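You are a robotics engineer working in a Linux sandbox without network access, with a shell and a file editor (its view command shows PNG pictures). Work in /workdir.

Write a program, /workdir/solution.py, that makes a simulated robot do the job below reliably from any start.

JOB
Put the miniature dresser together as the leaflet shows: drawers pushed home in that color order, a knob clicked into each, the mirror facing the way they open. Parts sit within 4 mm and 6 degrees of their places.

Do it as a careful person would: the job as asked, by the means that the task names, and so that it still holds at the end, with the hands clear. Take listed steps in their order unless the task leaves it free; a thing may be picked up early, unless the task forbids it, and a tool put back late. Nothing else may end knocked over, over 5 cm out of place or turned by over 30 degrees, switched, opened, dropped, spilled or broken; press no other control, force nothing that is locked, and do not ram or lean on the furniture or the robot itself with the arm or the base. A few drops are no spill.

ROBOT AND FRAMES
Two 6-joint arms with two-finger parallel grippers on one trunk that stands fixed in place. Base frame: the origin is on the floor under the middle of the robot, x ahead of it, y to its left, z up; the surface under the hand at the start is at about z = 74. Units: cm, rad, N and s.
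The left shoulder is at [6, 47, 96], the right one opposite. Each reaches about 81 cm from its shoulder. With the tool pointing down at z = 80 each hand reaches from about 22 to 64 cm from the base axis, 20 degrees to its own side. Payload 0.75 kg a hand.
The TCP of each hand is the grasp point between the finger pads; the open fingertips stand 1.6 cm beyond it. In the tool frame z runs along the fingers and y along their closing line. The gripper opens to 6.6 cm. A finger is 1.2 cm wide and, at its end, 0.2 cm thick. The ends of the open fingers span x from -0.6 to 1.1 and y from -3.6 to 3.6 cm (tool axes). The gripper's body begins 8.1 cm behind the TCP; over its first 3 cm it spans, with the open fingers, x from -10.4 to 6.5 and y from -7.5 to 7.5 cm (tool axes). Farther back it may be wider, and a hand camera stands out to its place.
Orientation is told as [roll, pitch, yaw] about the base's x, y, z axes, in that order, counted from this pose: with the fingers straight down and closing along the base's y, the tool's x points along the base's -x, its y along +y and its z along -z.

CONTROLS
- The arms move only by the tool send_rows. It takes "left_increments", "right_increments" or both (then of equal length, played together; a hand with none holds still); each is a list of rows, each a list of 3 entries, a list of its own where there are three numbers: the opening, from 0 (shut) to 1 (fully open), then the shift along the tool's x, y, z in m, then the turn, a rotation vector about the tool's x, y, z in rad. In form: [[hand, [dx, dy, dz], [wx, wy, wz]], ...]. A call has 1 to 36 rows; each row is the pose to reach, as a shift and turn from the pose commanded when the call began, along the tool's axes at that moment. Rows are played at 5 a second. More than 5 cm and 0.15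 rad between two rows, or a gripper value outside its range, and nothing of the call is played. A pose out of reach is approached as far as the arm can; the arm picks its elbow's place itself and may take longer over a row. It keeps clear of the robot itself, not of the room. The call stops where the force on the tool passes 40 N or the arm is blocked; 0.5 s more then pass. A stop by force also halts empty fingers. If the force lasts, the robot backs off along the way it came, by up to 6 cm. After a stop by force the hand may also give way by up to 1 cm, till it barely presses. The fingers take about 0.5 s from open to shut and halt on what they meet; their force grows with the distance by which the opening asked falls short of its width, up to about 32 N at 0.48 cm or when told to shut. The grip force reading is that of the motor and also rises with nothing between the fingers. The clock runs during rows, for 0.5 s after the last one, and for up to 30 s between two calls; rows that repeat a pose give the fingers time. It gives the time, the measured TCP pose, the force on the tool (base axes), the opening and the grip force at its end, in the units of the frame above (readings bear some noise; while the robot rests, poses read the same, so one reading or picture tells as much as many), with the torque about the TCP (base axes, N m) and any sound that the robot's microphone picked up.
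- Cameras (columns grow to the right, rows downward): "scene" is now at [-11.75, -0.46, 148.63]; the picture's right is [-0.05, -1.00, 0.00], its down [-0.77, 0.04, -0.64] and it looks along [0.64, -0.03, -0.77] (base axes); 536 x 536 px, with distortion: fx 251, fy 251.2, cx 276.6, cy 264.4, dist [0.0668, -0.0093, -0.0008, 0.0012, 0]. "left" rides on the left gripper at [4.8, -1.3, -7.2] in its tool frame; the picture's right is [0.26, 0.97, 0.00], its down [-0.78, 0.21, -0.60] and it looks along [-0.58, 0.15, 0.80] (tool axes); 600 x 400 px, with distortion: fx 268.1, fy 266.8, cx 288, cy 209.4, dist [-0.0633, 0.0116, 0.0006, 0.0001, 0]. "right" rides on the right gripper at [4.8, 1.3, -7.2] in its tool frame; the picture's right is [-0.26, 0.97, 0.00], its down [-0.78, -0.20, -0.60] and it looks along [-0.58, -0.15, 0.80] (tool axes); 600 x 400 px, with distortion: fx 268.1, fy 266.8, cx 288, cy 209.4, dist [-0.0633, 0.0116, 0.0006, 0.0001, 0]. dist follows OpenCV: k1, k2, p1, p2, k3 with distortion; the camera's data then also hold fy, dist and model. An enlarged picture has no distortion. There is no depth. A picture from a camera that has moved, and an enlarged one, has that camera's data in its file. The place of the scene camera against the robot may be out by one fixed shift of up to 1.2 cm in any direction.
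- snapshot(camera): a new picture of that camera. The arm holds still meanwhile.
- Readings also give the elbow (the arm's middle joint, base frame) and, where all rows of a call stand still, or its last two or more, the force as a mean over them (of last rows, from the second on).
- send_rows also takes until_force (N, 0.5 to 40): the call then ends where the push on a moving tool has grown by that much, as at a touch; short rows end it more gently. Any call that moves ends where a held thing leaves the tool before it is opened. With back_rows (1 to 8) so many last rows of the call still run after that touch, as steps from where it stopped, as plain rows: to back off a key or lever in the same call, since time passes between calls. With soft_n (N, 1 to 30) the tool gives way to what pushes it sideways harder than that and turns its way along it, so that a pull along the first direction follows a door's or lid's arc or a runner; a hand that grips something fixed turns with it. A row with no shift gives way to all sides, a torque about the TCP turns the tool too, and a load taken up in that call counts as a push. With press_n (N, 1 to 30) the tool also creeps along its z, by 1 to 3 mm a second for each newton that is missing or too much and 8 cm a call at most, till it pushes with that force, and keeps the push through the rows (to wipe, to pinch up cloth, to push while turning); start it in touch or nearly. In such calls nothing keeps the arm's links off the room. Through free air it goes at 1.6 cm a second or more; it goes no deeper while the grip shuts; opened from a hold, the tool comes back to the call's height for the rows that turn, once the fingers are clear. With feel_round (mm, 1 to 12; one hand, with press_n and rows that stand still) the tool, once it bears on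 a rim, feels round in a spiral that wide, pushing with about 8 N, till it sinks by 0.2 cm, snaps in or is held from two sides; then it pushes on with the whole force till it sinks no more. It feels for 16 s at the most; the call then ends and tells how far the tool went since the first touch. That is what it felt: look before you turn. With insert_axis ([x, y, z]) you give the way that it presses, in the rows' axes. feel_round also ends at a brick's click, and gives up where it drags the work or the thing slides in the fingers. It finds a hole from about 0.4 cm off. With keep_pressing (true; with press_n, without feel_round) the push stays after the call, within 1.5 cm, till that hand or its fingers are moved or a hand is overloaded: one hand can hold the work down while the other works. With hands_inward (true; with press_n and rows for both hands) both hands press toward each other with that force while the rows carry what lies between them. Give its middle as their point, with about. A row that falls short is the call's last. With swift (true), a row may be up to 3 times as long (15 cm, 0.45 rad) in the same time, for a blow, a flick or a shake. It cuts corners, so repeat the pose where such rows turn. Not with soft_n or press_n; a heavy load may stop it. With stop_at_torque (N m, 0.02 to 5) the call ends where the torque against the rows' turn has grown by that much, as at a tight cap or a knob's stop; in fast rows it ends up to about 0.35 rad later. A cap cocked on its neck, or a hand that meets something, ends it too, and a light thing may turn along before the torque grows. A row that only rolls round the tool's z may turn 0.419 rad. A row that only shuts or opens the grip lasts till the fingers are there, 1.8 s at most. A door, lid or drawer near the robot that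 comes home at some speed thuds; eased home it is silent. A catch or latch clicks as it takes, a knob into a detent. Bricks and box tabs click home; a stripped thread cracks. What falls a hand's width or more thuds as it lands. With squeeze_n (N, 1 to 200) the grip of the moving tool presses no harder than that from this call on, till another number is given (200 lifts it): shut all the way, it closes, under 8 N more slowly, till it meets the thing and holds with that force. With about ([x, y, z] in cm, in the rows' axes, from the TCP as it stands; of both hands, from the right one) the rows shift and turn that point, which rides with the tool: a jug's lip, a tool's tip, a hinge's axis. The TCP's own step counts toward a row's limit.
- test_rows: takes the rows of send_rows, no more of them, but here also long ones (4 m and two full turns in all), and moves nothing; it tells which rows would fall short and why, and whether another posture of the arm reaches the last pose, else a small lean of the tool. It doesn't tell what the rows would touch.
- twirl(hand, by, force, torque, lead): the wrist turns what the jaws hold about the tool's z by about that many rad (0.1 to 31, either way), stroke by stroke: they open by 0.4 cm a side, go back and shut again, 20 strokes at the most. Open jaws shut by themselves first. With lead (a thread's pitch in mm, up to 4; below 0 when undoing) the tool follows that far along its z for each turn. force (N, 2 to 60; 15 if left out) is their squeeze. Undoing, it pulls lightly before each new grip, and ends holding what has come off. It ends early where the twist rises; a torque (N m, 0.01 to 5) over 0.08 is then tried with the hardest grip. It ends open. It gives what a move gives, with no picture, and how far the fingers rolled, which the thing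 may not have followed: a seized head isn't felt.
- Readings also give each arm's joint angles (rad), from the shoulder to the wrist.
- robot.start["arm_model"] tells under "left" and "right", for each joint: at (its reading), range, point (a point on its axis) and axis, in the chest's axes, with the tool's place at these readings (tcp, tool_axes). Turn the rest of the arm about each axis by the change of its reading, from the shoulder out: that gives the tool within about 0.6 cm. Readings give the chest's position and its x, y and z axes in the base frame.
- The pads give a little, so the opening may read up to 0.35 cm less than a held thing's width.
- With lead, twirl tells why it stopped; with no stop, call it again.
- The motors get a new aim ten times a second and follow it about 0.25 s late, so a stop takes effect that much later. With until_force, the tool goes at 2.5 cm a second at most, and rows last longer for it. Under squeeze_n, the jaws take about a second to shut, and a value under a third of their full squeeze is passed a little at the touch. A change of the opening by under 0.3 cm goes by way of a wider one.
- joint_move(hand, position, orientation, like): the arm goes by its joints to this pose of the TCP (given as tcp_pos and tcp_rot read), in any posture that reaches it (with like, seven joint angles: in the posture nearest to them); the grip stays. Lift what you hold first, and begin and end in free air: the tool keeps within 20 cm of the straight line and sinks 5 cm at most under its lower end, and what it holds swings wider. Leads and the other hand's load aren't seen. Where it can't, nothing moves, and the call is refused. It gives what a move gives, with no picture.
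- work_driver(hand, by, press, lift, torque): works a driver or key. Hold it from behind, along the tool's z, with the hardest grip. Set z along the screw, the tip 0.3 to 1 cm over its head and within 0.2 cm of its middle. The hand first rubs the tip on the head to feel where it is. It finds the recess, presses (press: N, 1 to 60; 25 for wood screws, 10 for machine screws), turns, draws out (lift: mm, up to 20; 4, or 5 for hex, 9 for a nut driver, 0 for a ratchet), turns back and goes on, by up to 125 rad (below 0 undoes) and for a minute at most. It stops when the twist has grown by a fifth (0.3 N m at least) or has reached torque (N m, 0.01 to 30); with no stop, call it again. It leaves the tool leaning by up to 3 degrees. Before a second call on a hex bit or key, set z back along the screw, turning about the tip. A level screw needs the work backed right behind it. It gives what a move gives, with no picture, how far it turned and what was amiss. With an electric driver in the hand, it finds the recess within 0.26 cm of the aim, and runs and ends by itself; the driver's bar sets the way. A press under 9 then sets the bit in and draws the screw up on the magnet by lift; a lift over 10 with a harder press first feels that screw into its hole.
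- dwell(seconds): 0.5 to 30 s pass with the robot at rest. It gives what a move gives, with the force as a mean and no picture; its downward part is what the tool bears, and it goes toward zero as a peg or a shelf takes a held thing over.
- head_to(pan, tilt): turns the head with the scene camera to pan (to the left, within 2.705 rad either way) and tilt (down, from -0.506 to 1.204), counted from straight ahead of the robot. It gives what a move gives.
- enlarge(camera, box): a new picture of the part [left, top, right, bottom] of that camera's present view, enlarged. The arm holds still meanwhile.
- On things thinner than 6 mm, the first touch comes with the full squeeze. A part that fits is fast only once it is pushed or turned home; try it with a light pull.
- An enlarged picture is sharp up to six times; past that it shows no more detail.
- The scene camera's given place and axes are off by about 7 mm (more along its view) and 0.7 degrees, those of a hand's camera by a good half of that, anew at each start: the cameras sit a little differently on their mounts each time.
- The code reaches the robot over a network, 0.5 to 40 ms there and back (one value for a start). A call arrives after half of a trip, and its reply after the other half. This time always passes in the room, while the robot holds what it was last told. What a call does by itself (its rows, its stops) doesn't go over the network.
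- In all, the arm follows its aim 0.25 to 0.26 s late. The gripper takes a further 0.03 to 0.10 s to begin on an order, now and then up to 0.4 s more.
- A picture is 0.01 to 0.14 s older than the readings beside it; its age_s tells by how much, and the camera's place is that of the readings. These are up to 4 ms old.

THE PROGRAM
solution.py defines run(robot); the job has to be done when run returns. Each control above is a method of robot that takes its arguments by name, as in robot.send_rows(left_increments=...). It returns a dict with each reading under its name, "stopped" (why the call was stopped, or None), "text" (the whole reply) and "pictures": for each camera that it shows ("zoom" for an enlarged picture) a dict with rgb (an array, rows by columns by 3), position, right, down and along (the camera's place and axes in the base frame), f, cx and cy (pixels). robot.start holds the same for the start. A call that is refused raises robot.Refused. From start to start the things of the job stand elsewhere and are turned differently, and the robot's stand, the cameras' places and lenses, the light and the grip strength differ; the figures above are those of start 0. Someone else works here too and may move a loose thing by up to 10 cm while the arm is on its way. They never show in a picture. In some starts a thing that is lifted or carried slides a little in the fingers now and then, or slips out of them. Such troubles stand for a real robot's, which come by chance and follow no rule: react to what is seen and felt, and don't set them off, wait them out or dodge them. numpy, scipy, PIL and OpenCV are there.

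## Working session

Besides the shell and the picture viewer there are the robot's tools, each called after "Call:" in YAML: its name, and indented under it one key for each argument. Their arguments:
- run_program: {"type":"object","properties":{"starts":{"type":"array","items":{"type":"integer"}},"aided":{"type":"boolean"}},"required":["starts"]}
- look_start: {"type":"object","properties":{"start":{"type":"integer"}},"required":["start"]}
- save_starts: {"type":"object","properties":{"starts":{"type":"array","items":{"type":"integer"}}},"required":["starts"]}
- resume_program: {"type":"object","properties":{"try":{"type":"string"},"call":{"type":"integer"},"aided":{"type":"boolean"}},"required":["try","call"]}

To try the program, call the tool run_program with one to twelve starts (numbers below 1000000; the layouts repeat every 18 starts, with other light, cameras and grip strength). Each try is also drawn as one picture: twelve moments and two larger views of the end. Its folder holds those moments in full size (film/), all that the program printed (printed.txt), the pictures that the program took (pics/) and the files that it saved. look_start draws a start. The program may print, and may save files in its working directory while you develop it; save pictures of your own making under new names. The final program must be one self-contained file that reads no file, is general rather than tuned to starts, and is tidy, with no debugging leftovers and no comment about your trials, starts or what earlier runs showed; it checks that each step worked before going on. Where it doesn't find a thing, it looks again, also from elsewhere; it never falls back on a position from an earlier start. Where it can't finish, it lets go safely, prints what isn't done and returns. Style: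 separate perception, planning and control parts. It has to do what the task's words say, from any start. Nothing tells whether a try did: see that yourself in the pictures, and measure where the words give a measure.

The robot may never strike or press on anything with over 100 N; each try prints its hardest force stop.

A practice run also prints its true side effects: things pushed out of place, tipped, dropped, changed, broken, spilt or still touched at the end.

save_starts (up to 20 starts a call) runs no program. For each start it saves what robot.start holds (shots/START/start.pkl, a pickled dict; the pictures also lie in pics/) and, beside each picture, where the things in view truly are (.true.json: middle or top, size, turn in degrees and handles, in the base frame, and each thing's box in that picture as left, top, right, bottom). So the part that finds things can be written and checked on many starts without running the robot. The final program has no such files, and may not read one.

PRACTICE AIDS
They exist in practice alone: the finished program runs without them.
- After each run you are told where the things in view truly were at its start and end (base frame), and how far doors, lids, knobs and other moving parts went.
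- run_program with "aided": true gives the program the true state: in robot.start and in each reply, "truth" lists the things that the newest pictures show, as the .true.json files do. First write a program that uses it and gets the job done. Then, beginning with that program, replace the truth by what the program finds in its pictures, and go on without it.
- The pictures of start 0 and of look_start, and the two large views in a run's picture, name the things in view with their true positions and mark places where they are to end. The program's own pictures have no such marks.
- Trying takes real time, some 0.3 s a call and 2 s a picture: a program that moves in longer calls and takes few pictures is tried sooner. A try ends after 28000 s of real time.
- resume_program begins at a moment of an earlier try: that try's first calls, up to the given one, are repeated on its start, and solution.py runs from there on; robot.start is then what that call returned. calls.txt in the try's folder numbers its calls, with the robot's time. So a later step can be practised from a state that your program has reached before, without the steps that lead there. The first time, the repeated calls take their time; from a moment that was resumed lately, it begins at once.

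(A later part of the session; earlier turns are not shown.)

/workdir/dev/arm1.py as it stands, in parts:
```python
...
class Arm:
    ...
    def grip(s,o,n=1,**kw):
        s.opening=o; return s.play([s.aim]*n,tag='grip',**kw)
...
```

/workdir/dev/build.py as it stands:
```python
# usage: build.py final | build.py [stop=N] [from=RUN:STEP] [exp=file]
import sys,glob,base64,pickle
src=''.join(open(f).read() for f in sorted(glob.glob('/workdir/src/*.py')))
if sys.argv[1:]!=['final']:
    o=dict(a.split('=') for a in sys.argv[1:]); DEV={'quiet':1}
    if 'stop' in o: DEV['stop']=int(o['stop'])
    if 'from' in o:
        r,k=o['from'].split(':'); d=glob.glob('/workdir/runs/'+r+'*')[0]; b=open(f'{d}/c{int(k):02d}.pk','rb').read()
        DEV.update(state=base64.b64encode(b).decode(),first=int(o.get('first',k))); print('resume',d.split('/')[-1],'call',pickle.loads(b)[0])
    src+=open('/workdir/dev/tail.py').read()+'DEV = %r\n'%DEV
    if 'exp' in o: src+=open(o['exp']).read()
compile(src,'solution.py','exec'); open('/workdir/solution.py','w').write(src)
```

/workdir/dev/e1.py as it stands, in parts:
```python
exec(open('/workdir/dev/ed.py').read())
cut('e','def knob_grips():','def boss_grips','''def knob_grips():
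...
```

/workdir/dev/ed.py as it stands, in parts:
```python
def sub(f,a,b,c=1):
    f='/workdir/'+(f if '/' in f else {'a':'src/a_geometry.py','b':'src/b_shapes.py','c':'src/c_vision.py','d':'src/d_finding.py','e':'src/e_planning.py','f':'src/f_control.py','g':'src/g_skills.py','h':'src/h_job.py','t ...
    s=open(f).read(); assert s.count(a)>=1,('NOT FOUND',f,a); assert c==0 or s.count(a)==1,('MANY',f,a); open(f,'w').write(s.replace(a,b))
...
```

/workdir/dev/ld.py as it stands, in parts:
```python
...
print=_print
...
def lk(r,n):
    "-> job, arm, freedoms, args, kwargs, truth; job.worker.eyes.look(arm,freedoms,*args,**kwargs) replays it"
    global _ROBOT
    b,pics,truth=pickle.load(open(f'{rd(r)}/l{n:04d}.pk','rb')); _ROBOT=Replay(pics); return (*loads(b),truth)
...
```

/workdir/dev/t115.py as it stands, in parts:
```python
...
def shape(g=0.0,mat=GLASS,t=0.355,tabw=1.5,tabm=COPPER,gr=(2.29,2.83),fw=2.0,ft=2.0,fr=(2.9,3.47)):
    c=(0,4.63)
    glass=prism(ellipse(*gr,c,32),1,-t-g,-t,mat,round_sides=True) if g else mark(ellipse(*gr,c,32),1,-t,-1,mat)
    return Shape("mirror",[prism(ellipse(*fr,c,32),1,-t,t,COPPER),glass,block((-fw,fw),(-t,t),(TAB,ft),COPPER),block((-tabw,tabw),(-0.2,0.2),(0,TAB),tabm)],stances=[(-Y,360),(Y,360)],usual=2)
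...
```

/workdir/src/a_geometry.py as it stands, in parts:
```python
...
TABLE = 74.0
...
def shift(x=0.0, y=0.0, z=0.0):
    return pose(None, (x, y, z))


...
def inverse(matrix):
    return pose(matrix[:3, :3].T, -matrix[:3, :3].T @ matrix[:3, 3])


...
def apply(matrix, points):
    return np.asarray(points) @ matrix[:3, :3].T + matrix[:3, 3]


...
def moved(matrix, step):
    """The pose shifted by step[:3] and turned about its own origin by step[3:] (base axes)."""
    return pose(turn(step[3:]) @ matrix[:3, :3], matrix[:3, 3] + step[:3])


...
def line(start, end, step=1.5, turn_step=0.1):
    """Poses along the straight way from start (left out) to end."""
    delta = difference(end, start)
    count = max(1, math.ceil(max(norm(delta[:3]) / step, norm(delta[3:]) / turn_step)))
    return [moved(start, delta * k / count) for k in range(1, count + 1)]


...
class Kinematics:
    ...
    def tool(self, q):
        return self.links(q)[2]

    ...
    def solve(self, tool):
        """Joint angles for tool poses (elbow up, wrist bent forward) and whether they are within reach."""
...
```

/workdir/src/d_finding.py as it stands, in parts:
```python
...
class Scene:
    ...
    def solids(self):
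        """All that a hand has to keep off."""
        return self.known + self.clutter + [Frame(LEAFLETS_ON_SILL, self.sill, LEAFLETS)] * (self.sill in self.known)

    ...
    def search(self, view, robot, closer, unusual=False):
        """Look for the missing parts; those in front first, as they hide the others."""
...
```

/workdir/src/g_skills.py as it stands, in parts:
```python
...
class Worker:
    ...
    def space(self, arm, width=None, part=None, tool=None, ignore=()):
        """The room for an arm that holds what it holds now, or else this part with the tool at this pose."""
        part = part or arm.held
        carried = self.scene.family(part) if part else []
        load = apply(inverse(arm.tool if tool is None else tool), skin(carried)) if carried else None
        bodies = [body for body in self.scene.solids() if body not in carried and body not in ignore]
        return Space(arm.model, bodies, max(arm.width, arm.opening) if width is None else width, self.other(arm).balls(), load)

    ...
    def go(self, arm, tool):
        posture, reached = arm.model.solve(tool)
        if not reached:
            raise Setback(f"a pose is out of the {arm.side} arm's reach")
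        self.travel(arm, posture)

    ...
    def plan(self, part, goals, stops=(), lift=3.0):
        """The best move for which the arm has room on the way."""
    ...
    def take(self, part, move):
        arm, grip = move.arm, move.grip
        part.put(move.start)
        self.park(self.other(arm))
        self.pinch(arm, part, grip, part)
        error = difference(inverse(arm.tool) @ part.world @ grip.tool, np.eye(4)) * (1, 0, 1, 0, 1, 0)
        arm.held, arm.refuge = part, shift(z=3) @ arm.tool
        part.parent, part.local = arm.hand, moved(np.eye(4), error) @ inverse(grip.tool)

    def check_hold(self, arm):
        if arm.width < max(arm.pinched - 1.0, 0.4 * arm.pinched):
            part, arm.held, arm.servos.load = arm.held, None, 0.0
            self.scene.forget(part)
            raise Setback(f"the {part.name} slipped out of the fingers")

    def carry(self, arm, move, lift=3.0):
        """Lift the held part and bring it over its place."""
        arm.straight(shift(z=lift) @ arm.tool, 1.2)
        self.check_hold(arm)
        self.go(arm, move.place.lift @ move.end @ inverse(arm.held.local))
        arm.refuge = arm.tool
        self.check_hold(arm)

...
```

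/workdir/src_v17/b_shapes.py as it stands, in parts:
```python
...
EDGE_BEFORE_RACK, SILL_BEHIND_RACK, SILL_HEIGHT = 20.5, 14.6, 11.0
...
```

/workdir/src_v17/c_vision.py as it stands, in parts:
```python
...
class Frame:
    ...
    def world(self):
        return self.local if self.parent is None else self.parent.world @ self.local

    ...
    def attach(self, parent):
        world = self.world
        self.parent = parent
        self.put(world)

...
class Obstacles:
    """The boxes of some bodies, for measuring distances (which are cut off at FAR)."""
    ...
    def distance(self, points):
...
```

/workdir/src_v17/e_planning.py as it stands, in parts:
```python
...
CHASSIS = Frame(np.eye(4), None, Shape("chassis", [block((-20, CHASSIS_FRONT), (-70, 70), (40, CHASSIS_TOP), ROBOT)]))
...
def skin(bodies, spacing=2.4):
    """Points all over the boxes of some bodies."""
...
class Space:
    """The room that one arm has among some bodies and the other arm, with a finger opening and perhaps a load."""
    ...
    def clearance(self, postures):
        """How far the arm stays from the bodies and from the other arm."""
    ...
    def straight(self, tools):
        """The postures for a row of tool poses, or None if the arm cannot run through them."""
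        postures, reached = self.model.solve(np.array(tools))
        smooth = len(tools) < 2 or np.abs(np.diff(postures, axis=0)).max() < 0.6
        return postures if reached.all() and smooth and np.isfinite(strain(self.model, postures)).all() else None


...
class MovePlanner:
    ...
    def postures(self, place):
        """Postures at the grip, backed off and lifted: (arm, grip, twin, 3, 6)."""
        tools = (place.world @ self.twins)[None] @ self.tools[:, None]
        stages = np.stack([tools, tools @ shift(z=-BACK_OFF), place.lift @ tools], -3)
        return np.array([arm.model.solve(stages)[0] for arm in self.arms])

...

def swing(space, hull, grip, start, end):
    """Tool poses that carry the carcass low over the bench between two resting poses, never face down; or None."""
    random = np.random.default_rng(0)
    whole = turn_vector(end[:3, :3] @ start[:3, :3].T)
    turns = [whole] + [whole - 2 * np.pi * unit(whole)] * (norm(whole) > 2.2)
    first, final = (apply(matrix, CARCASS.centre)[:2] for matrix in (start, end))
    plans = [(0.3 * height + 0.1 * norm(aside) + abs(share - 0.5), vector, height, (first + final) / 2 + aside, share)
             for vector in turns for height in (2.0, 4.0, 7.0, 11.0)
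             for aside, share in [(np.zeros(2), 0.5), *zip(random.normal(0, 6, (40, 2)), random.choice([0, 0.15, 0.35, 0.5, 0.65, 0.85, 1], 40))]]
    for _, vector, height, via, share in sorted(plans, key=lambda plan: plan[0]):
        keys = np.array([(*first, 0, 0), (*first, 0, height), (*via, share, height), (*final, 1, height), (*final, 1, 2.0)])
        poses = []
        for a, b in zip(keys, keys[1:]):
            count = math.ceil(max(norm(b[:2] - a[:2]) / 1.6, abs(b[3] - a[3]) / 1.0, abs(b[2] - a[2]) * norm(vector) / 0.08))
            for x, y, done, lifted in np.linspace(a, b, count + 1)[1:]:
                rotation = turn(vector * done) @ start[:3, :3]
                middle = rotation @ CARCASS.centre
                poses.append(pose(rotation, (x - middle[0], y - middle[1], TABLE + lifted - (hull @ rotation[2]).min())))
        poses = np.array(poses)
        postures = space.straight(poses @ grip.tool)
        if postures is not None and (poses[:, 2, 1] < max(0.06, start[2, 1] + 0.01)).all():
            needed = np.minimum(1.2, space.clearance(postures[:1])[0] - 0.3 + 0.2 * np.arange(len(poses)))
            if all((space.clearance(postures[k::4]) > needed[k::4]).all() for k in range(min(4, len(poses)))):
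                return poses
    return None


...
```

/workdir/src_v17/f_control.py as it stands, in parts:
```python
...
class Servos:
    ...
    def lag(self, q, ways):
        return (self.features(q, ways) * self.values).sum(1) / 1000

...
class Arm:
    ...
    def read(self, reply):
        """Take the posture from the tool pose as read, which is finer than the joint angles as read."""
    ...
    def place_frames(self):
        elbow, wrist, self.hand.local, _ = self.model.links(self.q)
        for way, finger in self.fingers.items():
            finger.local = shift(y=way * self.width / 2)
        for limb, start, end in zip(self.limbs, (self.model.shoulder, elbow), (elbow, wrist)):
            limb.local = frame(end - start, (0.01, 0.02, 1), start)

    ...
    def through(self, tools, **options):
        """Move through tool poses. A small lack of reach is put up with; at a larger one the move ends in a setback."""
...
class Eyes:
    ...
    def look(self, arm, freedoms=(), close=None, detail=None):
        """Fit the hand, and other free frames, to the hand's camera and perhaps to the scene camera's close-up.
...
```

```bash
cd /workdir && grep -n "plan cream\|moved \[[^]]" runs/034_start101/trace.txt runs/034_start106/trace.txt | cut -c1-200; sed -n 470,595p src/e_planning.py; grep -n "class Place" -A14 src/e_planning.py; grep -n "class Obstacles" -A28 src/c_vision.py
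```

```text
runs/034_start101/trace.txt:176:   plan cream left last=True from [58. 15. 82.] along [ 0.46 -0.22 -0.86] to [36.  2. 94.] along [ 0.86 -0.51 -0.08] cam [-0.51 -0.86  0.05] 5.3s
runs/034_start101/trace.txt:184:   plan cream left last=True from [ 27.  40. 110.] along [ 0.05  0.02 -1.  ] to [36.  2. 94.] along [ 0.86 -0.51 -0.08] cam [-0.51 -0.86  0.05] 0.4s
runs/034_start101/trace.txt:190:   plan cream left last=True from [ 27.  40. 110.] along [ 0.05  0.02 -1.  ] to [36.  2. 94.] along [ 0.86 -0.51 -0.08] cam [-0.51 -0.86  0.05] 0.3s
runs/034_start101/trace.txt:196:   plan cream left last=True from [ 27.  40. 110.] along [ 0.04  0.02 -1.  ] to [36.  2. 94.] along [ 0.86 -0.51 -0.08] cam [-0.51 -0.86  0.05] 0.4s
runs/034_start101/trace.txt:203:   plan cream left last=True from [ 27.  40. 110.] along [ 0.05  0.02 -1.  ] to [37.  2. 94.] along [ 0.26 -0.96 -0.12] cam [-0.96 -0.27  0.04] 0.5s
runs/034_start106/trace.txt:102:   plan cream right last=True from [53.  1. 82.] along [ 0.44  0.25 -0.86] to [ 50. -31.  82.] along [ 0.5  -0.08 -0.86] cam [-0.87 -0.05 -0.5 ] 1.0s
runs/034_start106/trace.txt:109:   plan cream right last=True from [ 26. -44. 110.] along [ 0.01 -0.05 -1.  ] to [ 50. -31.  83.] along [ 0.5  -0.08 -0.86] cam [-0.86 -0.05 -0.5 ] 0.2s
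runs/034_start106/trace.txt:146:   plan cream right last=True from [ 50. -32.  82.] along [ 0.17 -0.1  -0.98] to [36. -2. 94.] along [ 0.98 -0.18 -0.09] cam [-0.18 -0.98  0.02] 1.8s

def viewpoints(space, mount, target, distances=(16, 21, 27)):
    """Free postures from which the hand's camera sees a point in the upper half of its picture, easiest first."""
    tools = []
    aim = turn(X * -0.25)
    for distance, rise, bearing, roll in itertools.product(distances, (45, 62, 80), range(0, 360, 30), range(0, 360, 45)):
        rise, bearing, roll = np.radians([rise, bearing, roll])
        sight = -np.array([math.cos(rise) * math.cos(bearing), math.cos(rise) * math.sin(bearing), math.sin(rise)])
        tools.append(frame(sight, np.cross(sight, Z), target - distance * sight) @ spin(Z, roll) @ pose(aim) @ inverse(mount))
    postures = space.model.solve(np.array(tools))[0]
    costs = strain(space.model, postures) + 0.1 * np.abs(postures[:, [3, 5]]).sum(1)
    order = np.argsort(costs)[:min(240, np.isfinite(costs).sum())]
    return postures[order][space.clearance(postures[order]) > 3.0] if len(order) else postures[:0]


def spots_shown(scene, camera, spots):
    """Which of the spots a hand's camera at this pose shows, near enough and clear of its fingers."""
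    x, y, z = apply(inverse(camera), spots).T
    return (np.abs(x) < 0.8 * z) & (y > -0.65 * z) & (y < 0.05 * z) & (z < 36) & scene.in_sight(camera[:3, 3], spots)


class Site:
    """The strip of bench, up to the sill, where the dresser is built.

    The carcass first lies there with its feet toward the robot. Then it stands facing the robot, far
    enough from the chassis for a hand to reach the lowest drawer.
    """

    WIDTH, LYING_LENGTH, STAND_X = 14.0, 24.0, 45.5
    DRESSER = Shape("dresser", [block((-7.5, 7.5), (-6, 6.5), (0, CROWN + PLATE), UNKNOWN)])

    def __init__(self, x, y):
        self.x, self.y = x, y

    def lying(self):
        return resting(CARCASS, CARCASS.stances[1][0], -np.pi / 2, (self.x + CARCASS.centre[2], self.y))

    def standing(self, x=STAND_X, yaw=0.0):
        return resting(CARCASS, Z, yaw - np.pi / 2, (x, self.y))

    def dresser(self):
        return Frame(self.standing(), None, self.DRESSER)

    def distance(self, points, length=60.0):
        outside = np.abs(points[..., :2] - (self.x + length / 2, self.y)) - (length / 2, self.WIDTH / 2)
        return np.linalg.norm(np.maximum(outside, 0), axis=-1)

    def covers(self, part, length=60.0):
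        return self.distance(skin([part], 1.0), length).min() < 1.8

    def blockers(self, scene, arms):
        """The loose parts that lie on the site, or that could not be taken once the dresser stands there."""
        def hemmed_in(part):
            planner = MovePlanner(scene, arms, part)
            planner.others = [body for body in planner.others if not body.under(scene.carcass)]
            without = planner.effort()
            planner.others.append(self.dresser())
            return planner.effort() > without + (2 if part.shape is KNOB else 4)

        return [part for part in scene.loose() if part in scene.drawers + scene.knobs and (self.covers(part) or hemmed_in(part))]

    @classmethod
    def choose(cls, scene, arms):
        """The site that the arms reach best and that takes the least clearing."""
        fixtures = skin([body for body in (scene.rack, scene.holder, scene.top) if body in scene.known])
        shelves = MovePlanner(scene, arms[1:], Frame(np.eye(4), None, SHELF))
        grip_costs = [grip.cost for grip in shelves.grips]
        removal = {part: min(20, MovePlanner(scene, arms, part).effort())
                   for part in scene.loose() if part in scene.drawers + scene.knobs}
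        best = (np.inf, None)
        for x, y in itertools.product(np.arange(19.0, 33), np.arange(-14.0, 18)):
            site = cls(x, y)
            plinth = np.c_[np.full(5, x + 2.5), y + np.linspace(-7, 7, 5)]
            if site.distance(fixtures).min() < 1.8 or x + cls.LYING_LENGTH > scene.sill.world[0, 3] - 3 or scene.room_at(plinth).min() < 0.4:
                continue
            farthest = Place(shift(y=2) @ site.lying() @ SHELF_SEATS[-1], 11)
            cost = 0.15 * abs(y) + 3 * max(0, abs(y - 2) - 13) + min(90, 5 * (shelves.reach_costs(farthest)[0].min(-1) + grip_costs).min())
            cost += sum(2 + removal[part] * site.covers(part, cls.LYING_LENGTH) for part in removal if site.covers(part))
            best = min(best, (cost, site), key=lambda entry: entry[0])
        return best[1]


def ways_to_rest(part, clearing):
    """The directions of a part that may point up when it is put down.

    A knob is laid on its side or let go aslant, so that it tips onto it. One that stands on its head may stay so.
    """
    stances = [up for up, _ in part.shape.stances]
    if part.shape is not KNOB:
        return stances[:2 if part.shape in DRAWERS and part.world[2, 2] > 0.9 else 1]
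    if (part.local[2, 2] > 0 if part.parent else part.world[2, 2] < -0.5):
        return [stances[2], unit((1, 0, -0.36)), stances[1]]
    return [stances[2], unit((1, 0, 0.6))][:1 + clearing]


def free_places(scene, part, seed=0, site=None, count=70, cramped=False):
    """Some places where a part can rest, on the bare bench or on the rack, and off the site if one is given.

    Where the bench is cramped, they may lie nearer to the site and to other things.
    """
    shape, room = part.shape, 0.5 if cramped else 1.0
    others = Obstacles([body for body in scene.known + scene.clutter if not body.under(part) and body not in (scene.bench, scene.rack)])
    spots = np.vstack([part.middle[:2], scene.CELLS[::2, ::2][scene.room_at(scene.CELLS[::2, ::2]) > 2.5]])
    spots = np.insert(spots, 2, 0, 1)
    if shape is not KNOB:
        spots = np.vstack([spots, apply(shift(z=-TABLE) @ scene.rack.world, [(x, y, RACK_HEIGHT) for x in (-1, 1, 3) for y in (-1.5, 0, 1.5)])])
    turned = [resting(shape, up, yaw, (0, 0)) for up in ways_to_rest(part, site is not None) for yaw in np.arange(12) * np.pi / 6]
    worlds = np.array([shift(*spot) @ world for spot in spots for world in turned])
    points = apply_each(worlds, apply(inverse(part.world), skin([part], 3.0)))
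    off_rack = Obstacles([scene.rack]).distance(points)
    on_rack = (points[..., 2].min(1) > TABLE + 1) & (off_rack < 0.3).any(1)
    allowed = on_rack | ((scene.room_at(points).min(1) > 0.8 * room) & (off_rack.min(1) > room))
    allowed &= Obstacles(scene.clutter).distance(points).min(1) > 4 * room
    if site is not None:
        allowed &= (site.distance(points).min(1) > 1.5 + room) & (Obstacles([site.dresser()]).distance(points).min(1) > 7 * room)
        allowed &= ~on_rack | cramped
    worlds, rooms = worlds[allowed], others.distance(points[allowed]).min(1)
    costs = np.where(rooms > 1.0, 4 * np.exp(-rooms / 2.5) + 0.03 * np.linalg.norm(worlds[:, :3, 3] - part.middle, axis=1), np.inf)
    costs += 0.3 * np.maximum(worlds[:, 0, 3] - scene.sill.world[0, 3] + 11, 0)
    order = np.argsort(costs + 6 * np.random.default_rng(seed).random(len(costs)))[:min(count, np.isfinite(costs).sum())]
    return [Place(worlds[k], 3.0, costs[k] + (shape is KNOB) * (4 + 5 * abs(worlds[k, 2, 2]))) for k in order]


def free_seats(scene, part):
    """The empty holes of the holder for a knob, or the empty slots of the rack for a shelf or the mirror."""
    return [Place(world, 3.4, base=base) for base, world in nests(part.shape, [scene.rack, *scene.loose()])]
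260:class Place:
261-    """A pose for a part, perhaps in a hole or slot of a base. It gets there by a straight stroke from the direction `out`."""
262-
263-    def __init__(self, world, stroke, cost=0.0, out=Z, base=None, barred_arms=()):
264-        self.world, self.cost, self.out, self.lift = world, cost, out, shift(*(stroke * out))
265-        self.base, self.barred_arms = base, barred_arms
266-
267-
268-class Seat:
269-    """Where a part is to sit in another. Heights count from there, along the way by which the part comes out."""
270-
271-    # Per shape: the direction out, the heights of the first touch and of letting go, and how far in it is surely inside.
272-    KINDS = {SHELF: (-Y, BACK - FRONT, 0, 0.25), TOP: (Z, 0.77, 0, 0.39), KNOB: (Z, PEG, 0, 0.39), MIRROR: (Z, TAB, 0, 0.6),
273-             **dict.fromkeys(DRAWERS, (-Y, BACK - FRONT + OVERHANG, 5.6, 1.5))}
274-    AIMS = ((0, 0), (0, 0), (0, 0.12), (0, -0.12), (0.12, 0), (-0.12, 0))
34:class Obstacles:
35-    """The boxes of some bodies, for measuring distances (which are cut off at FAR)."""
36-
37-    FAR = 8.0
38-
39-    def __init__(self, bodies):
40-        worlds = np.array([body.world for body in bodies for _ in body.shape.boxes]).reshape(-1, 4, 4)
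41-        boxes = np.array([box for body in bodies for box in body.shape.boxes]).reshape(-1, 2, 3)
42-        self.axes, self.halves = worlds[:, :3, :3], (boxes[:, 1] - boxes[:, 0]) / 2
43-        self.centres = worlds[:, :3, 3] + np.einsum("bij,bj->bi", self.axes, boxes.mean(1))
44-        self.spans = np.einsum("bij,bj->bi", np.abs(self.axes), self.halves) + self.FAR
45-
46-    def distance(self, points):
47-        flat = points.reshape(-1, 3)
48-        nearest, low, high = np.full(len(flat), self.FAR), flat.min(0), flat.max(0)
49-        for k in np.flatnonzero(((self.centres + self.spans > low) & (self.centres - self.spans < high)).all(1)):
50-            x, y, z = np.abs(self.axes[k].T @ (flat - self.centres[k]).T) - self.halves[k][:, None]
51-            outside = np.sqrt(np.maximum(x, 0) ** 2 + np.maximum(y, 0) ** 2 + np.maximum(z, 0) ** 2)
52-            nearest = np.minimum(nearest, outside + np.minimum(np.maximum(np.maximum(x, y), z), 0))
53-        return nearest.reshape(points.shape[:-1])
54-
55-
56-class Freedom:
57-    """How far a frame may be off: standard deviations along and about given axes (cm, degrees), or a covariance.
58-
59-    The jumps are larger steps, in the same terms, that the frame may have made all at once.
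60-    """
61-
62-    def __init__(self, node, shifts=0.0, turns=0.0, axes=None, pivot=None, covariance=None, jumps=()):
```

```bash
cd /workdir && cat > dev/t145.py <<'EOF'
exec(open('/workdir/dev/ld.py').read())
import re
for d in sorted(glob.glob('/workdir/runs/03[234]_*')):
    L=open(d+'/trace.txt').read().split('\n')
    for i,l in enumerate(L):
        if 'fingers (0,)' in l:
            m=re.search(r'#(\d+) look',L[i-1])
            if not m or not os.path.exists(f'{d}/l{int(m[1]):04d}.pk'): continue
            try: job,arm,fr,a,k,_=lk(os.path.basename(d),int(m[1]))
            except Exception as e: continue
            if not fr: continue
            p=fr[0].node; h=apply(p.world,p.shape.hull); u=h[:,0].max()-job.scene.sill.world[0,3]
            if u>-1.5: print(os.path.basename(d),m[1],p.name,'under %.1f'%u,'top %.1f'%h[:,2].max(),p.world[:2,3].round(1),'|',L[i+1][:110])
EOF
OMP_NUM_THREADS=1 python dev/t145.py
```

```text
032_start49 286 top under -1.0 top 76.4 [ 54.3 -27.6] |    #293 look r 0.79/301 0.88/268 hand 0.15 0.4 | top q0.90 0.04 0.2  4.7s 
032_start56 223 top under -1.1 top 76.4 [ 49.8 -43.4] |    #230 look r 0.72/307 0.88/706 hand 0.07 0.2 | top q0.82 0.07 0.3  2.6s 
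032_start64 288 top under -0.1 top 76.4 [ 54.6 -42. ] |    #296 look r 0.82/144 0.91/406 hand 0.05 0.3 | top q0.84 0.04 0.3  3.2s 
032_start70 297 cream under 0.8 top 82.9 [52.4  3.5] |    #302 STOP stopped in row 8 (right hand): the held thing left the tool; the commanded pose is now the measur
032_start75 244 top under -1.1 top 76.4 [ 54.9 -42.2] |    #251 look r 0.88/198 0.89/388 hand 0.13 0.2 | top q0.89 0.13 0.4 | carcass q0.84 0.17 0.4  9.1s 
032_start76 46 cream under -0.1 top 82.9 [51.6 11.5] |    #54 look l 0.84/139 0.90/325 hand 0.11 0.4 | cream q0.84 0.46 12.1  3.5s WIDE
032_start76 274 top under -1.1 top 76.4 [ 49.2 -28.8] |    #282 look r 0.78/244 0.92/471 hand 0.12 0.5 | top q0.86 0.09 0.3  5.2s 
032_start76 581 knob under -1.4 top 76.8 [ 55.  -13.3] |    #588 look l 0.91/181 hand 0.09 0.2 | carcass q0.87 0.03 0.1  3.0s 
032_start78 249 top under -1.1 top 76.4 [ 48.5 -36.3] |    #257 look r 0.84/212 0.89/423 hand 0.06 0.2 | top q0.76 0.35 0.4 | carcass q0.82 0.10 0.2  5.9s 
032_start78 425 blue under -0.7 top 83.0 [50.8 29.8] |    #432 look l 0.78/93 0.73/155 hand 0.09 0.2 | blue q0.67 0.13 0.6  32.7s 
032_start79 236 top under -0.8 top 76.4 [ 49.  -32.8] |    #244 look r 0.84/262 0.87/476 hand 0.11 0.2 | top q0.86 0.11 0.6  3.5s 
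032_start80 263 top under -0.5 top 76.4 [ 48.4 -37.1] |    #270 look r 0.81/209 0.87/635 hand 0.10 0.4 | top q0.79 0.08 0.3  6.4s 
032_start81 228 top under -0.5 top 76.4 [ 52.2 -35.5] |    #235 look r 0.79/170 0.92/196 hand 0.05 0.1 | top q0.91 0.08 0.3  3.0s 
032_start81 580 knob under -1.2 top 76.8 [ 57.6 -22.3] |    #588 look l 0.90/175 hand 0.05 0.2 | carcass q0.86 0.07 0.0  5.6s 
032_start83 184 knob under -1.5 top 76.8 [60.5 -7.1] |    #191 look r 0.92/418 0.87/465 hand 0.06 0.1 | knob q0.80 0.04 0.4 | holder q0.92 0.03 0.1  2.6s 
032_start83 244 top under -1.0 top 76.4 [ 54.7 -28.3] |    #251 look r 0.77/278 0.86/738 hand 0.06 0.1 | top q0.84 0.02 0.3  2.9s 
032_start83 289 cream under 0.7 top 82.9 [57.9 16.4] |    #296 look l 0.82/454 0.85/618 hand 0.06 0.2 | cream q0.78 0.78 39.7 | carcass q0.88 0.06 0.2  78.2s WIDE
032_start83 613 knob under -1.0 top 76.8 [ 61.  -19.8] |    #621 look l 0.91/210 hand 0.09 0.3 | carcass q0.85 0.07 0.1  3.9s 
033_start85 257 top under -0.9 top 76.4 [ 55.5 -24.3] |    #265 look r 0.88/126 0.88/330 hand 0.09 0.1 | top q0.89 0.00 0.3  3.8s 
033_start86 782 top under -0.8 top 76.4 [ 48.7 -23.4] |    #790 look r 0.84/156 0.91/282 hand 0.10 0.2 | top q0.88 0.05 0.4  2.6s 
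033_start88 155 cream under 0.6 top 82.9 [53.3  5.3] |    #162 look r 0.85/311 0.92/445 hand 0.10 0.1 | cream q0.89 0.50 31.2  13.3s WIDE
033_start89 302 top under -0.9 top 76.4 [ 57.1 -27.9] |    #309 look r 0.81/202 0.83/678 hand 0.12 0.7 | top q0.79 0.06 0.2  3.9s 
033_start90 311 teal under 0.1 top 82.9 [52.3 27. ] |    #319 look l 0.88/185 0.85/314 hand 0.06 0.2 | teal q0.88 0.42 19.7  3.1s WIDE
033_start91 209 top under -1.0 top 76.4 [ 49.1 -33.8] |    #217 look r 0.91/203 0.89/467 hand 0.06 0.2 | top q0.87 0.05 0.2  4.0s 
033_start91 269 cream under -1.0 top 82.9 [53.3 11.1] |    #276 look l 0.88/209 0.86/372 hand 0.05 0.1 | cream q0.87 0.44 13.4  4.7s WIDE
033_start92 224 top under -1.4 top 76.4 [ 49.4 -46.7] |    #231 look r 0.88/231 0.92/451 hand 0.04 0.3 | top q0.86 0.05 0.5  4.4s 
033_start93 241 top under -1.0 top 76.4 [ 52.3 -42. ] |    #248 look r 0.88/212 0.88/409 hand 0.09 0.2 | top q0.90 0.07 0.4 | carcass q0.82 0.05 0.0  4.3s 
033_start94 251 cream under -0.1 top 82.9 [52.3 10.3] |    #258 look l 0.89/329 0.54/208 hand 0.09 0.2 | cream q0.71 0.15 1.1  5.2s 
033_start94 290 top under -1.1 top 76.4 [ 49.8 -30.1] |    #297 look r 0.77/241 0.87/673 hand 0.07 0.5 | top q0.86 0.09 0.1  3.2s 
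033_start94 647 knob under -1.4 top 76.8 [ 55.6 -14.6] |    #654 look l 0.93/173 hand 0.11 0.0 | carcass q0.87 0.14 0.1  2.8s 
033_start95 46 cream under 0.1 top 82.9 [52.9 13.4] |    #53 look l 0.83/344 0.94/551 hand 0.22 0.1 | cream q0.90 1.58 19.2  6.1s WIDE
033_start95 227 knob under -0.9 top 76.8 [ 56.6 -11.8] |    #234 look r 0.89/508 0.92/587 hand 0.06 0.4 | knob q0.81 0.09 0.9 | holder q0.87 0.02 0.2  4.5s 
033_start95 277 carcass under -0.4 top 84.2 [33.8  2.7] |    #283 look l 0.84/192 0.85/406 hand 0.10 0.5 | carcass q0.82 0.25 1.2  3.1s 
034_start100 270 top under 0.0 top 76.4 [ 54.4 -40.9] |    #278 look r 0.82/197 0.89/627 hand 0.10 0.6 | top q0.85 0.08 0.1  3.5s 
034_start101 163 knob under -1.4 top 76.8 [60.8 -8.7] |    #170 look r 0.89/459 0.88/494 hand 0.07 0.2 | knob q0.78 0.15 0.2 | holder q0.91 0.02 0.2  3.8s 
034_start101 211 top under -1.1 top 76.4 [ 54.8 -29.9] |    #218 look r 0.81/212 0.85/718 hand 0.14 0.7 | top q0.79 0.03 0.3  3.5s 
034_start101 258 cream under 0.9 top 82.9 [58.2 14.7] |    #265 look l FAIL hand 0.00 0.0 | cream q0.00 0.00 0.0 | carcass q0.00 0.00 0.0  23.2s 
034_start102 247 top under -1.2 top 76.4 [ 54.7 -28.6] |    #254 look r 0.85/269 0.85/240 hand 0.15 0.4 | top q0.85 0.03 0.3  2.4s 
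034_start103 242 top under -0.9 top 76.4 [ 54.6 -23.6] |    #249 look r 0.87/288 0.89/271 hand 0.14 0.3 | top q0.87 0.14 0.2  3.7s 
034_start104 224 top under -0.9 top 76.4 [ 49.1 -22.4] |    #232 look r 0.88/123 0.88/363 hand 0.11 0.2 | top q0.87 0.02 0.3  2.3s 
034_start105 369 teal under -1.4 top 83.0 [59.2 16.7] |    #376 look l 0.95/96 0.74/156 hand 0.06 0.3 | teal q0.79 0.49 11.3  4.2s WIDE
034_start106 148 cream under 0.9 top 82.9 [52.8  1.3] |    #153 STOP stopped in row 3 (right hand): the force on the tool passed its limit at 40 N (the readings are f
034_start106 225 cream under -1.3 top 82.9 [ 50.6 -31.5] |    #232 look r 0.81/229 0.89/549 hand 0.10 0.2 | cream q0.84 0.08 2.7 | carcass q0.85 0.03 0.2  3.1s 
034_start107 246 top under -1.0 top 76.4 [ 54.3 -29.6] |    #253 look r 0.87/211 0.88/766 hand 0.17 0.8 | top q0.82 0.27 0.3  2.6s 
034_start96 228 top under -0.8 top 76.4 [ 49.6 -34. ] |    #236 look r 0.89/196 0.90/350 hand 0.07 0.2 | top q0.89 0.09 0.1 | carcass q0.81 0.19 0.4  3.3s 
034_start97 205 top under -1.1 top 76.4 [ 48.9 -34.6] |    #213 look r 0.86/278 0.89/489 hand 0.09 0.3 | top q0.87 0.08 0.5  2.7s 
034_start98 251 top under -0.1 top 76.4 [ 49.4 -34.9] |    #258 look r 0.89/142 0.75/199 hand 0.05 0.1 | top q0.71 0.10 0.2  15.8s 
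034_start99 239 top under -0.5 top 76.4 [ 51.2 -34.2] |    #246 look r 0.89/172 0.70/292 hand 0.06 0.1 | top q0.68 0.50 0.6  17.8s 
034_start99 645 knob under -1.2 top 76.8 [ 56.7 -22.5] |    #653 look l 0.92/176 hand 0.07 0.1 | carcass q0.86 0.06 0.1  3.1s 
```

```bash
cd /workdir && grep -n "^def line" -A10 src/a_geometry.py && cat > /tmp/e2.py <<'EOF'
exec(open('/workdir/dev/ed.py').read())
sub('e','''def swing(space, hull, grip, start, end):
''','''def lift_off(space, sill, part, tool, height):
    """Tool poses that lift a held part. If it would come near the sill's lip, it is first drawn out by the roomiest way."""
    points = skin([part]) + height * Z
    depth = points[np.abs(points[:, 2] - TABLE - SILL_HEIGHT) < 3.5, 0].max(initial=0) + 2.5 - sill.world[0, 3]
    best = (np.inf, line(tool, shift(z=height) @ tool, 1.2))
    for share, aside in itertools.product((1, 0.7, 0.45), (0, 0.5, -0.5, 1, -1, 1.7, -1.7)) if depth > 0.3 else ():
        drawn = shift(-share * depth, share * depth * aside) @ tool
        way = line(tool, shift(z=0.7) @ drawn, 0.8) + line(shift(z=0.7) @ drawn, shift(z=height) @ drawn, 1.2)
        if (postures := space.straight(way)) is not None:
            tight = np.exp(-space.clearance(postures[len(way) // 3:]) / 0.8)
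            best = min(best, (tight.max() + tight[-1] + 0.1 * (1 - share) + 0.05 * abs(aside), way), key=lambda entry: entry[0])
    return best[1]


def swing(space, hull, grip, start, end):
''')
sub('g','''        arm.straight(shift(z=lift) @ arm.tool, 1.2)
        self.check_hold(arm)
        self.go(arm, move.place''','''        way = lift_off(self.space(arm, ignore=[self.scene.bench]), self.scene.sill, arm.held, arm.tool, lift)
        arm.refuge = way[-1]
        arm.through(way)
        self.check_hold(arm)
        self.go(arm, move.place''')
sub('g','''        arm.held, arm.refuge = part, shift(z=3) @ arm.tool
        part.parent, part.local = arm.hand, moved(np.eye(4), error) @ inverse(grip.tool)
''','''        arm.held, part.parent, part.local = part, arm.hand, moved(np.eye(4), error) @ inverse(grip.tool)
''')
EOF
python /tmp/e2.py && cat > dev/t146.py <<'EOF'
exec(open('/workdir/dev/ld.py').read())
import time
np.set_printoptions(precision=1,suppress=True,linewidth=220)
for run,n in [('032_start70',297),('032_start76',46),('032_start78',425),('032_start83',289),('033_start88',155),('033_start90',311),('033_start91',269),('033_start94',251),('033_start95',46),('034_start101',258),('034_start105',369),('034_start106',148),('034_start106',225),('034_start100',270)]:
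    servo,log=pickle.load(open(f'runs/{run}/log.pkl','rb'))
    job,arm,fr,a_,k_,_=lk(run,n); W=job.worker; S=job.scene
    W.eyes.look(arm,fr,*a_,**k_); part=fr[0].node
    q1=[e[5] for e in servo if e[0]==n+2][0]; w=[r for m,name,k,r in log if m==n+3][0][arm.side+'_gripper_width']
    arm.q=q1; arm.width=w; arm.opening=0; arm.place_frames(); part.attach(arm.hand); arm.held=part
    sp=W.space(arm,ignore=[S.bench]); t0=time.time()
    way=lift_off(sp,S.sill,part,arm.tool,3.0); dt=time.time()-t0
    Q=arm.model.solve(np.array(way))[0]
    nos=Space(arm.model,[b for b in S.solids() if b.name not in('sill','leaflets','bench') and b is not part],w,None,apply(inverse(arm.tool),skin([part])))
    print(run,n,part.name,way[-1][:3,3]-arm.tool[:3,3],'all',sp.clearance(Q),'others',nos.clearance(np.vstack([q1,Q])),'%.2fs'%dt)
EOF
OMP_NUM_THREADS=1 python dev/t146.py
```

```text
104:def line(start, end, step=1.5, turn_step=0.1):
105-    """Poses along the straight way from start (left out) to end."""
106-    delta = difference(end, start)
107-    count = max(1, math.ceil(max(norm(delta[:3]) / step, norm(delta[3:]) / turn_step)))
108-    return [moved(start, delta * k / count) for k in range(1, count + 1)]
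109-
110-
111-def heading(vector):
112-    return math.atan2(vector[1], vector[0])
113-
114-
032_start70 297 cream [-3.3  0.   3. ] all [0.7 0.8 1.3 1.9 1.7 2.4 2.5] others [1.8 2.  2.1 2.2 2.3 1.7 2.4 3.3] 0.07s
032_start76 46 cream [-2.4  2.4  3. ] all [0.5 0.9 1.4 1.9 2.  2.3 2.3] others [0.3 0.5 0.9 1.4 1.9 2.  2.3 2.3] 0.07s
032_start78 425 blue [-1.9  0.   3. ] all [1.4 1.9 2.4 2.5 2.5] others [2.2 2.2 2.3 2.4 2.5 2.5] 0.06s
032_start83 289 cream [-3.1  0.   3. ] all [0.7 1.1 1.8 2.3 2.3 2.2] others [2.1 2.2 2.3 2.3 2.3 2.3 2.2] 0.08s
033_start88 155 cream [-3.  -1.5  3. ] all [0.8 0.9 1.4 1.7 1.3 2.1 2.3] others [2.7 2.8 2.3 2.  1.7 1.3 2.1 2.3] 0.07s
033_start90 311 teal [-2.6  0.   3. ] all [0.9 1.3 1.9 2.5 2.5 2.5] others [3.8 3.8 3.8 3.8 3.8 3.8 3.8] 0.08s
033_start91 269 cream [-1.5  0.   3. ] all [1.6 2.  2.1 2.5 2.3] others [2.6 2.6 2.4 2.1 2.6 2.3] 0.06s
033_start94 251 cream [-2.3  2.3  3. ] all [1.  1.3 1.6 2.1 2.4 2.5 2.5] others [2.8 2.4 2.2 2.1 2.2 2.4 2.5 2.5] 0.07s
033_start95 46 cream [-2.5  1.2  3. ] all [1.  1.4 1.9 2.1 2.5 2.5] others [2.  1.9 1.9 2.  2.1 3.1 3.1] 0.07s
034_start101 258 cream [-3.3  1.6  3. ] all [0.7 0.8 1.3 1.9 2.3 2.5 2.5] others [1.9 1.9 1.9 2.1 2.1 2.3 2.7 3.2] 0.09s
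034_start105 369 teal [-1.2  0.   3. ] all [1.3 1.9 2.1 2.1] others [3.8 3.8 3.8 3.8 3.8] 0.06s
034_start106 148 cream [-3.3  0.   3. ] all [0.7 0.8 1.3 1.9 1.5 2.2 2.5] others [3.5 3.1 2.7 2.4 2.  1.5 2.2 3. ] 0.07s
034_start106 225 cream [-1.1 -0.5  3. ] all [2.  2.4 2.5 2.5] others [1.9 2.1 2.4 2.5 3. ] 0.05s
034_start100 270 top [0. 0. 3.] all [1.5 1.6 1.8] others [1.5 1.5 1.6 2.1] 0.00s
```

```bash
cd /workdir && cat > dev/t147.py <<'EOF'
import glob,re
for f in sorted(glob.glob('/workdir/runs/03[34]_*/trace.txt')):
    L=open(f).read().split('\n'); plan=None
    for i,l in enumerate(L):
        if l.startswith('   plan'): plan=l
        m=re.search(r'look \w .*?\| (\w+) q(\S+) (\S+) (\S+)',l)
        if m and 'fingers (0,)' in L[i-1] and (float(m[4])>6 or float(m[3])>0.7) and m[1]!='knob':
            print(f.split('/')[-2][4:],l.split()[0],m[1],m[3],m[4],plan[7:120])
EOF
python dev/t147.py; grep -h "^[a-z].*: " runs/034_*/trace.txt | cut -c1-130 | sort | uniq -c | sort -rn
```

```text
start86 #766 carcass 0.90 4.7  carcass left last=True from [32. 11. 82.] along [-0.28  0.02 -0.96] to [43. 13. 85.] along [ 0.97  0.   -0.26] c
start86 #809 top 1.48 11.2  top left last=True from [27.  6. 77.] along [ 0.    0.34 -0.94] to [47.  8. 99.] along [-0.   -0.34 -0.94] cam [
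start86 #851 cream 0.13 6.4  cream left last=True from [27. 27. 82.] along [-0.17 -0.1  -0.98] to [36.  8. 95.] along [ 0.98 -0.16 -0.1 ] cam
start86 #928 teal 0.80 3.9  teal left last=True from [41. 32. 79.] along [ 0.48 -0.52 -0.7 ] to [39. 12. 86.] along [ 0.7   0.02 -0.71] cam 
start86 #968 blue 0.72 2.9  blue left last=True from [40. 22. 80.] along [ 0.09 -0.82 -0.57] to [38.  2. 82.] along [ 0.57  0.03 -0.82] cam 
start88 #162 cream 0.50 31.2  cream right last=True from [53.  5. 82.] along [ 0.44  0.26 -0.86] to [ 27. -21.  82.] along [-0.08 -0.5  -0.86]
start90 #319 teal 0.42 19.7  teal left last=False from [52. 26. 82.] along [ 0.33  0.39 -0.86] to [25. -1. 82.] along [-0.32 -0.39 -0.86] cam
start91 #276 cream 0.44 13.4  cream left last=False from [53. 11. 83.] along [ 0.31 -0.06 -0.95] to [27.  8. 83.] along [-0.31  0.   -0.95] ca
start93 #62 teal 0.58 16.7  teal left last=True from [48.  4. 82.] along [ 0.5  -0.06 -0.86] to [30.  9. 82.] along [-0.08 -0.5  -0.86] cam 
start95 #53 cream 1.58 19.2  cream left last=True from [48. 14. 83.] along [ 0.69 -0.14 -0.71] to [26. -8. 83.] along [-0.   -0.71 -0.71] cam
start104 #208 carcass 1.16 4.6  carcass left last=True from [31. 13. 82.] along [-0.28  0.02 -0.96] to [43. 14. 85.] along [ 0.97  0.   -0.26] c
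start104 #372 teal 1.48 7.9  teal left last=True from [42. 33. 79.] along [ 0.48 -0.53 -0.7 ] to [38. 13. 86.] along [ 0.71  0.01 -0.71] cam 
start105 #376 teal 0.49 11.3  teal left last=False from [59. 17. 83.] along [ 0.31 -0.24 -0.92] to [35. 26. 83.] along [-0.37 -0.13 -0.92] cam
start106 #307 teal 0.76 4.6  teal left last=True from [39. 14. 80.] along [-0.02 -0.77 -0.64] to [38. -7. 87.] along [ 0.64 -0.   -0.76] cam 
start96 #46 cream 0.32 10.2  cream right last=True from [50. -2. 83.] along [ 0.16  0.54 -0.82] to [28. 17. 83.] along [ 0.48  0.3  -0.82] ca
start99 #451 blue 1.76 20.9  blue right last=True from [26. 11. 79.] along [ 0.01  0.71 -0.7 ] to [39. -8. 82.] along [ 0.71  0.01 -0.71] cam
      3 fit the cream drawer: the cream drawer is not where it was thought to be
      3 fit the cream drawer: the cream and its seat are not where they were thought to be
      2 fit the blue drawer: the blue has shifted in the fingers
      1 stand the carcass up: the right arm stopped: stopped in row 3 (right hand): the force on the tool passed its limit at 40 N (the re
      1 stand the carcass up: the left arm stopped: stopped in row 16 (left hand): the held thing left the tool; the commanded pose is now
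      1 fit the top: the top slipped out of the fingers
      1 fit the teal drawer: it found no way there; nothing moved
      1 fit the mirror: the mirror does not go in
      1 fit the cream drawer: the left arm cannot reach a pose
```

```bash
cd /workdir && export OMP_NUM_THREADS=1; (python dev/dry.py 11 16 > /tmp/d1.txt 2>&1 &  python dev/dry.py 4 5 > /tmp/d2.txt 2>&1; wait); tail -5 /tmp/d1.txt /tmp/d2.txt
```

```text
tail: option used in invalid context -- 5
```

```bash
cd /workdir && for f in /tmp/d1.txt /tmp/d2.txt; do tail -n 4 $f | cut -c1-200; done; cat > dev/t148.py <<'EOF'
exec(open('/workdir/dev/ld.py').read())
np.set_printoptions(precision=1,suppress=True,linewidth=220)
for run,n2 in [('033_start93',62),('034_start96',46),('034_start104',372),('034_start99',451),('034_start106',307),('033_start86',928)]:
    servo,log=pickle.load(open(f'runs/{run}/log.pkl','rb'))
    n=max(int(f[-7:-3]) for f in glob.glob(f'runs/{run}/l0*.pk') if int(f[-7:-3])<n2)
    job,arm,fr,a_,k_,_=lk(run,n); W=job.worker; S=job.scene
    W.eyes.look(arm,fr,*a_,**k_); part=fr[0].node
    q1=[e[5] for e in servo if e[0]==n+2][0]; w=[r for m,name,k,r in log if m==n+3][0][arm.side+'_gripper_width']
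    pts=apply(inverse(arm.model.tool(q1)),skin([part],1.0))
    print(run,n,part.name,'w',w,[ (m,r.get(arm.side+'_gripper_width')) for m,name,k,r in log if n+3<m<n2-1], 'sill',S.sill.world[0,3].round(1))
    others=[b for b in S.solids()+[CHASSIS] if b is not part and b.name not in('bench','leaflets')]
    for m,side,q0,a0,aims,qe,load,r,f in servo:
        if n+3<m<n2:
            out=[]
            for a in aims:
                q=a-arm.servos.lag(a,np.zeros(6)); t=arm.model.tool(q)
                h={b.name:(Obstacles([b]).distance(apply(t,pts))).min() for b in others}; b=min(h,key=h.get)
                if h[b]<3: out.append(f'{b}{h[b]:.1f}')
                else: out.append('.')
            print('  ',m,' '.join(out))
EOF
OMP_NUM_THREADS=1 python dev/t148.py
```

```text
The dresser is together.
11 site 26.0 2.0 caL[4.5,20.6]* caL[-1.5,10.0] shR shR shR knR caL[-1.4,10.5] toR* toR crL grL teLp* teLw-0.4 blL* blLw0.5 knR knR knR knR miR rows 2957 48s
The dresser is together.
16 site 21.0 -1.0 caR[-1.9,9.2] shR shR shR crR caR[-1.5,10.0] toR crR grL teLw0.5 blLw0.5 knR knR knR knR miR rows 2620 39s
The dresser is together.
4 site 21.0 2.0 crLp knR knR caL[4.5,20.5]* caL[-1.5,10.0] shR shR shR caL[-1.5,10.0] toR* toR crL grL teLw0.5 blRw0.5 knR knR knR knR miR rows 3068 56s
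The dresser is together.
5 site 21.0 2.0 crLs blR knR caL[-1.4,10.4] shR shR shR caL[-1.5,10.0] toR* toR crL grL teLp* teLw-0.4 blR* blRw0.5 knR knR knR knR miR rows 3117 58s
033_start93 54 teal w 3.81 [(58, 3.91), (59, 3.91), (60, 3.91)] sill 61.4
   58 . . . .
   60 . . . . . . . . . . . . . . . . . . . . . . . . . . . . . . . . . . . . . . . . . . . . . .
034_start96 38 cream w 4.3 [(42, 4.05), (43, 4.01), (44, 4.01)] sill 57.7
   42 . . . .
   44 . . . . . . . . . . . . . . . . . . . . . . carcass2.8 carcass1.6 . . . carcass2.6 carcass2.6 . chassis2.6 chassis3.0 . . green2.1 green1.1 green1.1
034_start104 365 teal w 0.34 [(369, 0.34), (370, 0.34)] sill 57.3
   369 . . . .
   370 . . . . . . . . . . . . . . . . . . . chassis2.9 chassis2.9 . . . . . . . . . . . . carcass2.9 carcass2.5 carcass2.5
034_start99 444 blue w 0.3 [(448, 0.3), (449, 0.3)] sill 58.7
   448 . . . .
   449 . . . . . . . . . . . . . . . . . . . . . . . . . . . carcass2.8 carcass2.8
034_start106 300 teal w 0.3 [(304, 0.3), (305, 0.3)] sill 57.2
   304 . . . .
   305 . . . . . . . . . . . . . . . . . . . . carcass3.0 . . . . . . green2.8 carcass2.4 carcass2.4
033_start86 921 teal w 0.31 [(925, 0.31), (926, 0.31)] sill 56.8
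   925 . . . .
   926 . . . . . . . . . . . . . . . . . . . chassis2.6 chassis2.6 . . . . . . . . . . . . shelf2.8 carcass2.4 carcass2.4
```

```bash
cd /workdir && cp -r src src_v18
python dev/build.py && python -c "import ast;ast.parse(open('solution.py').read())"
```

```text
(no output)
```

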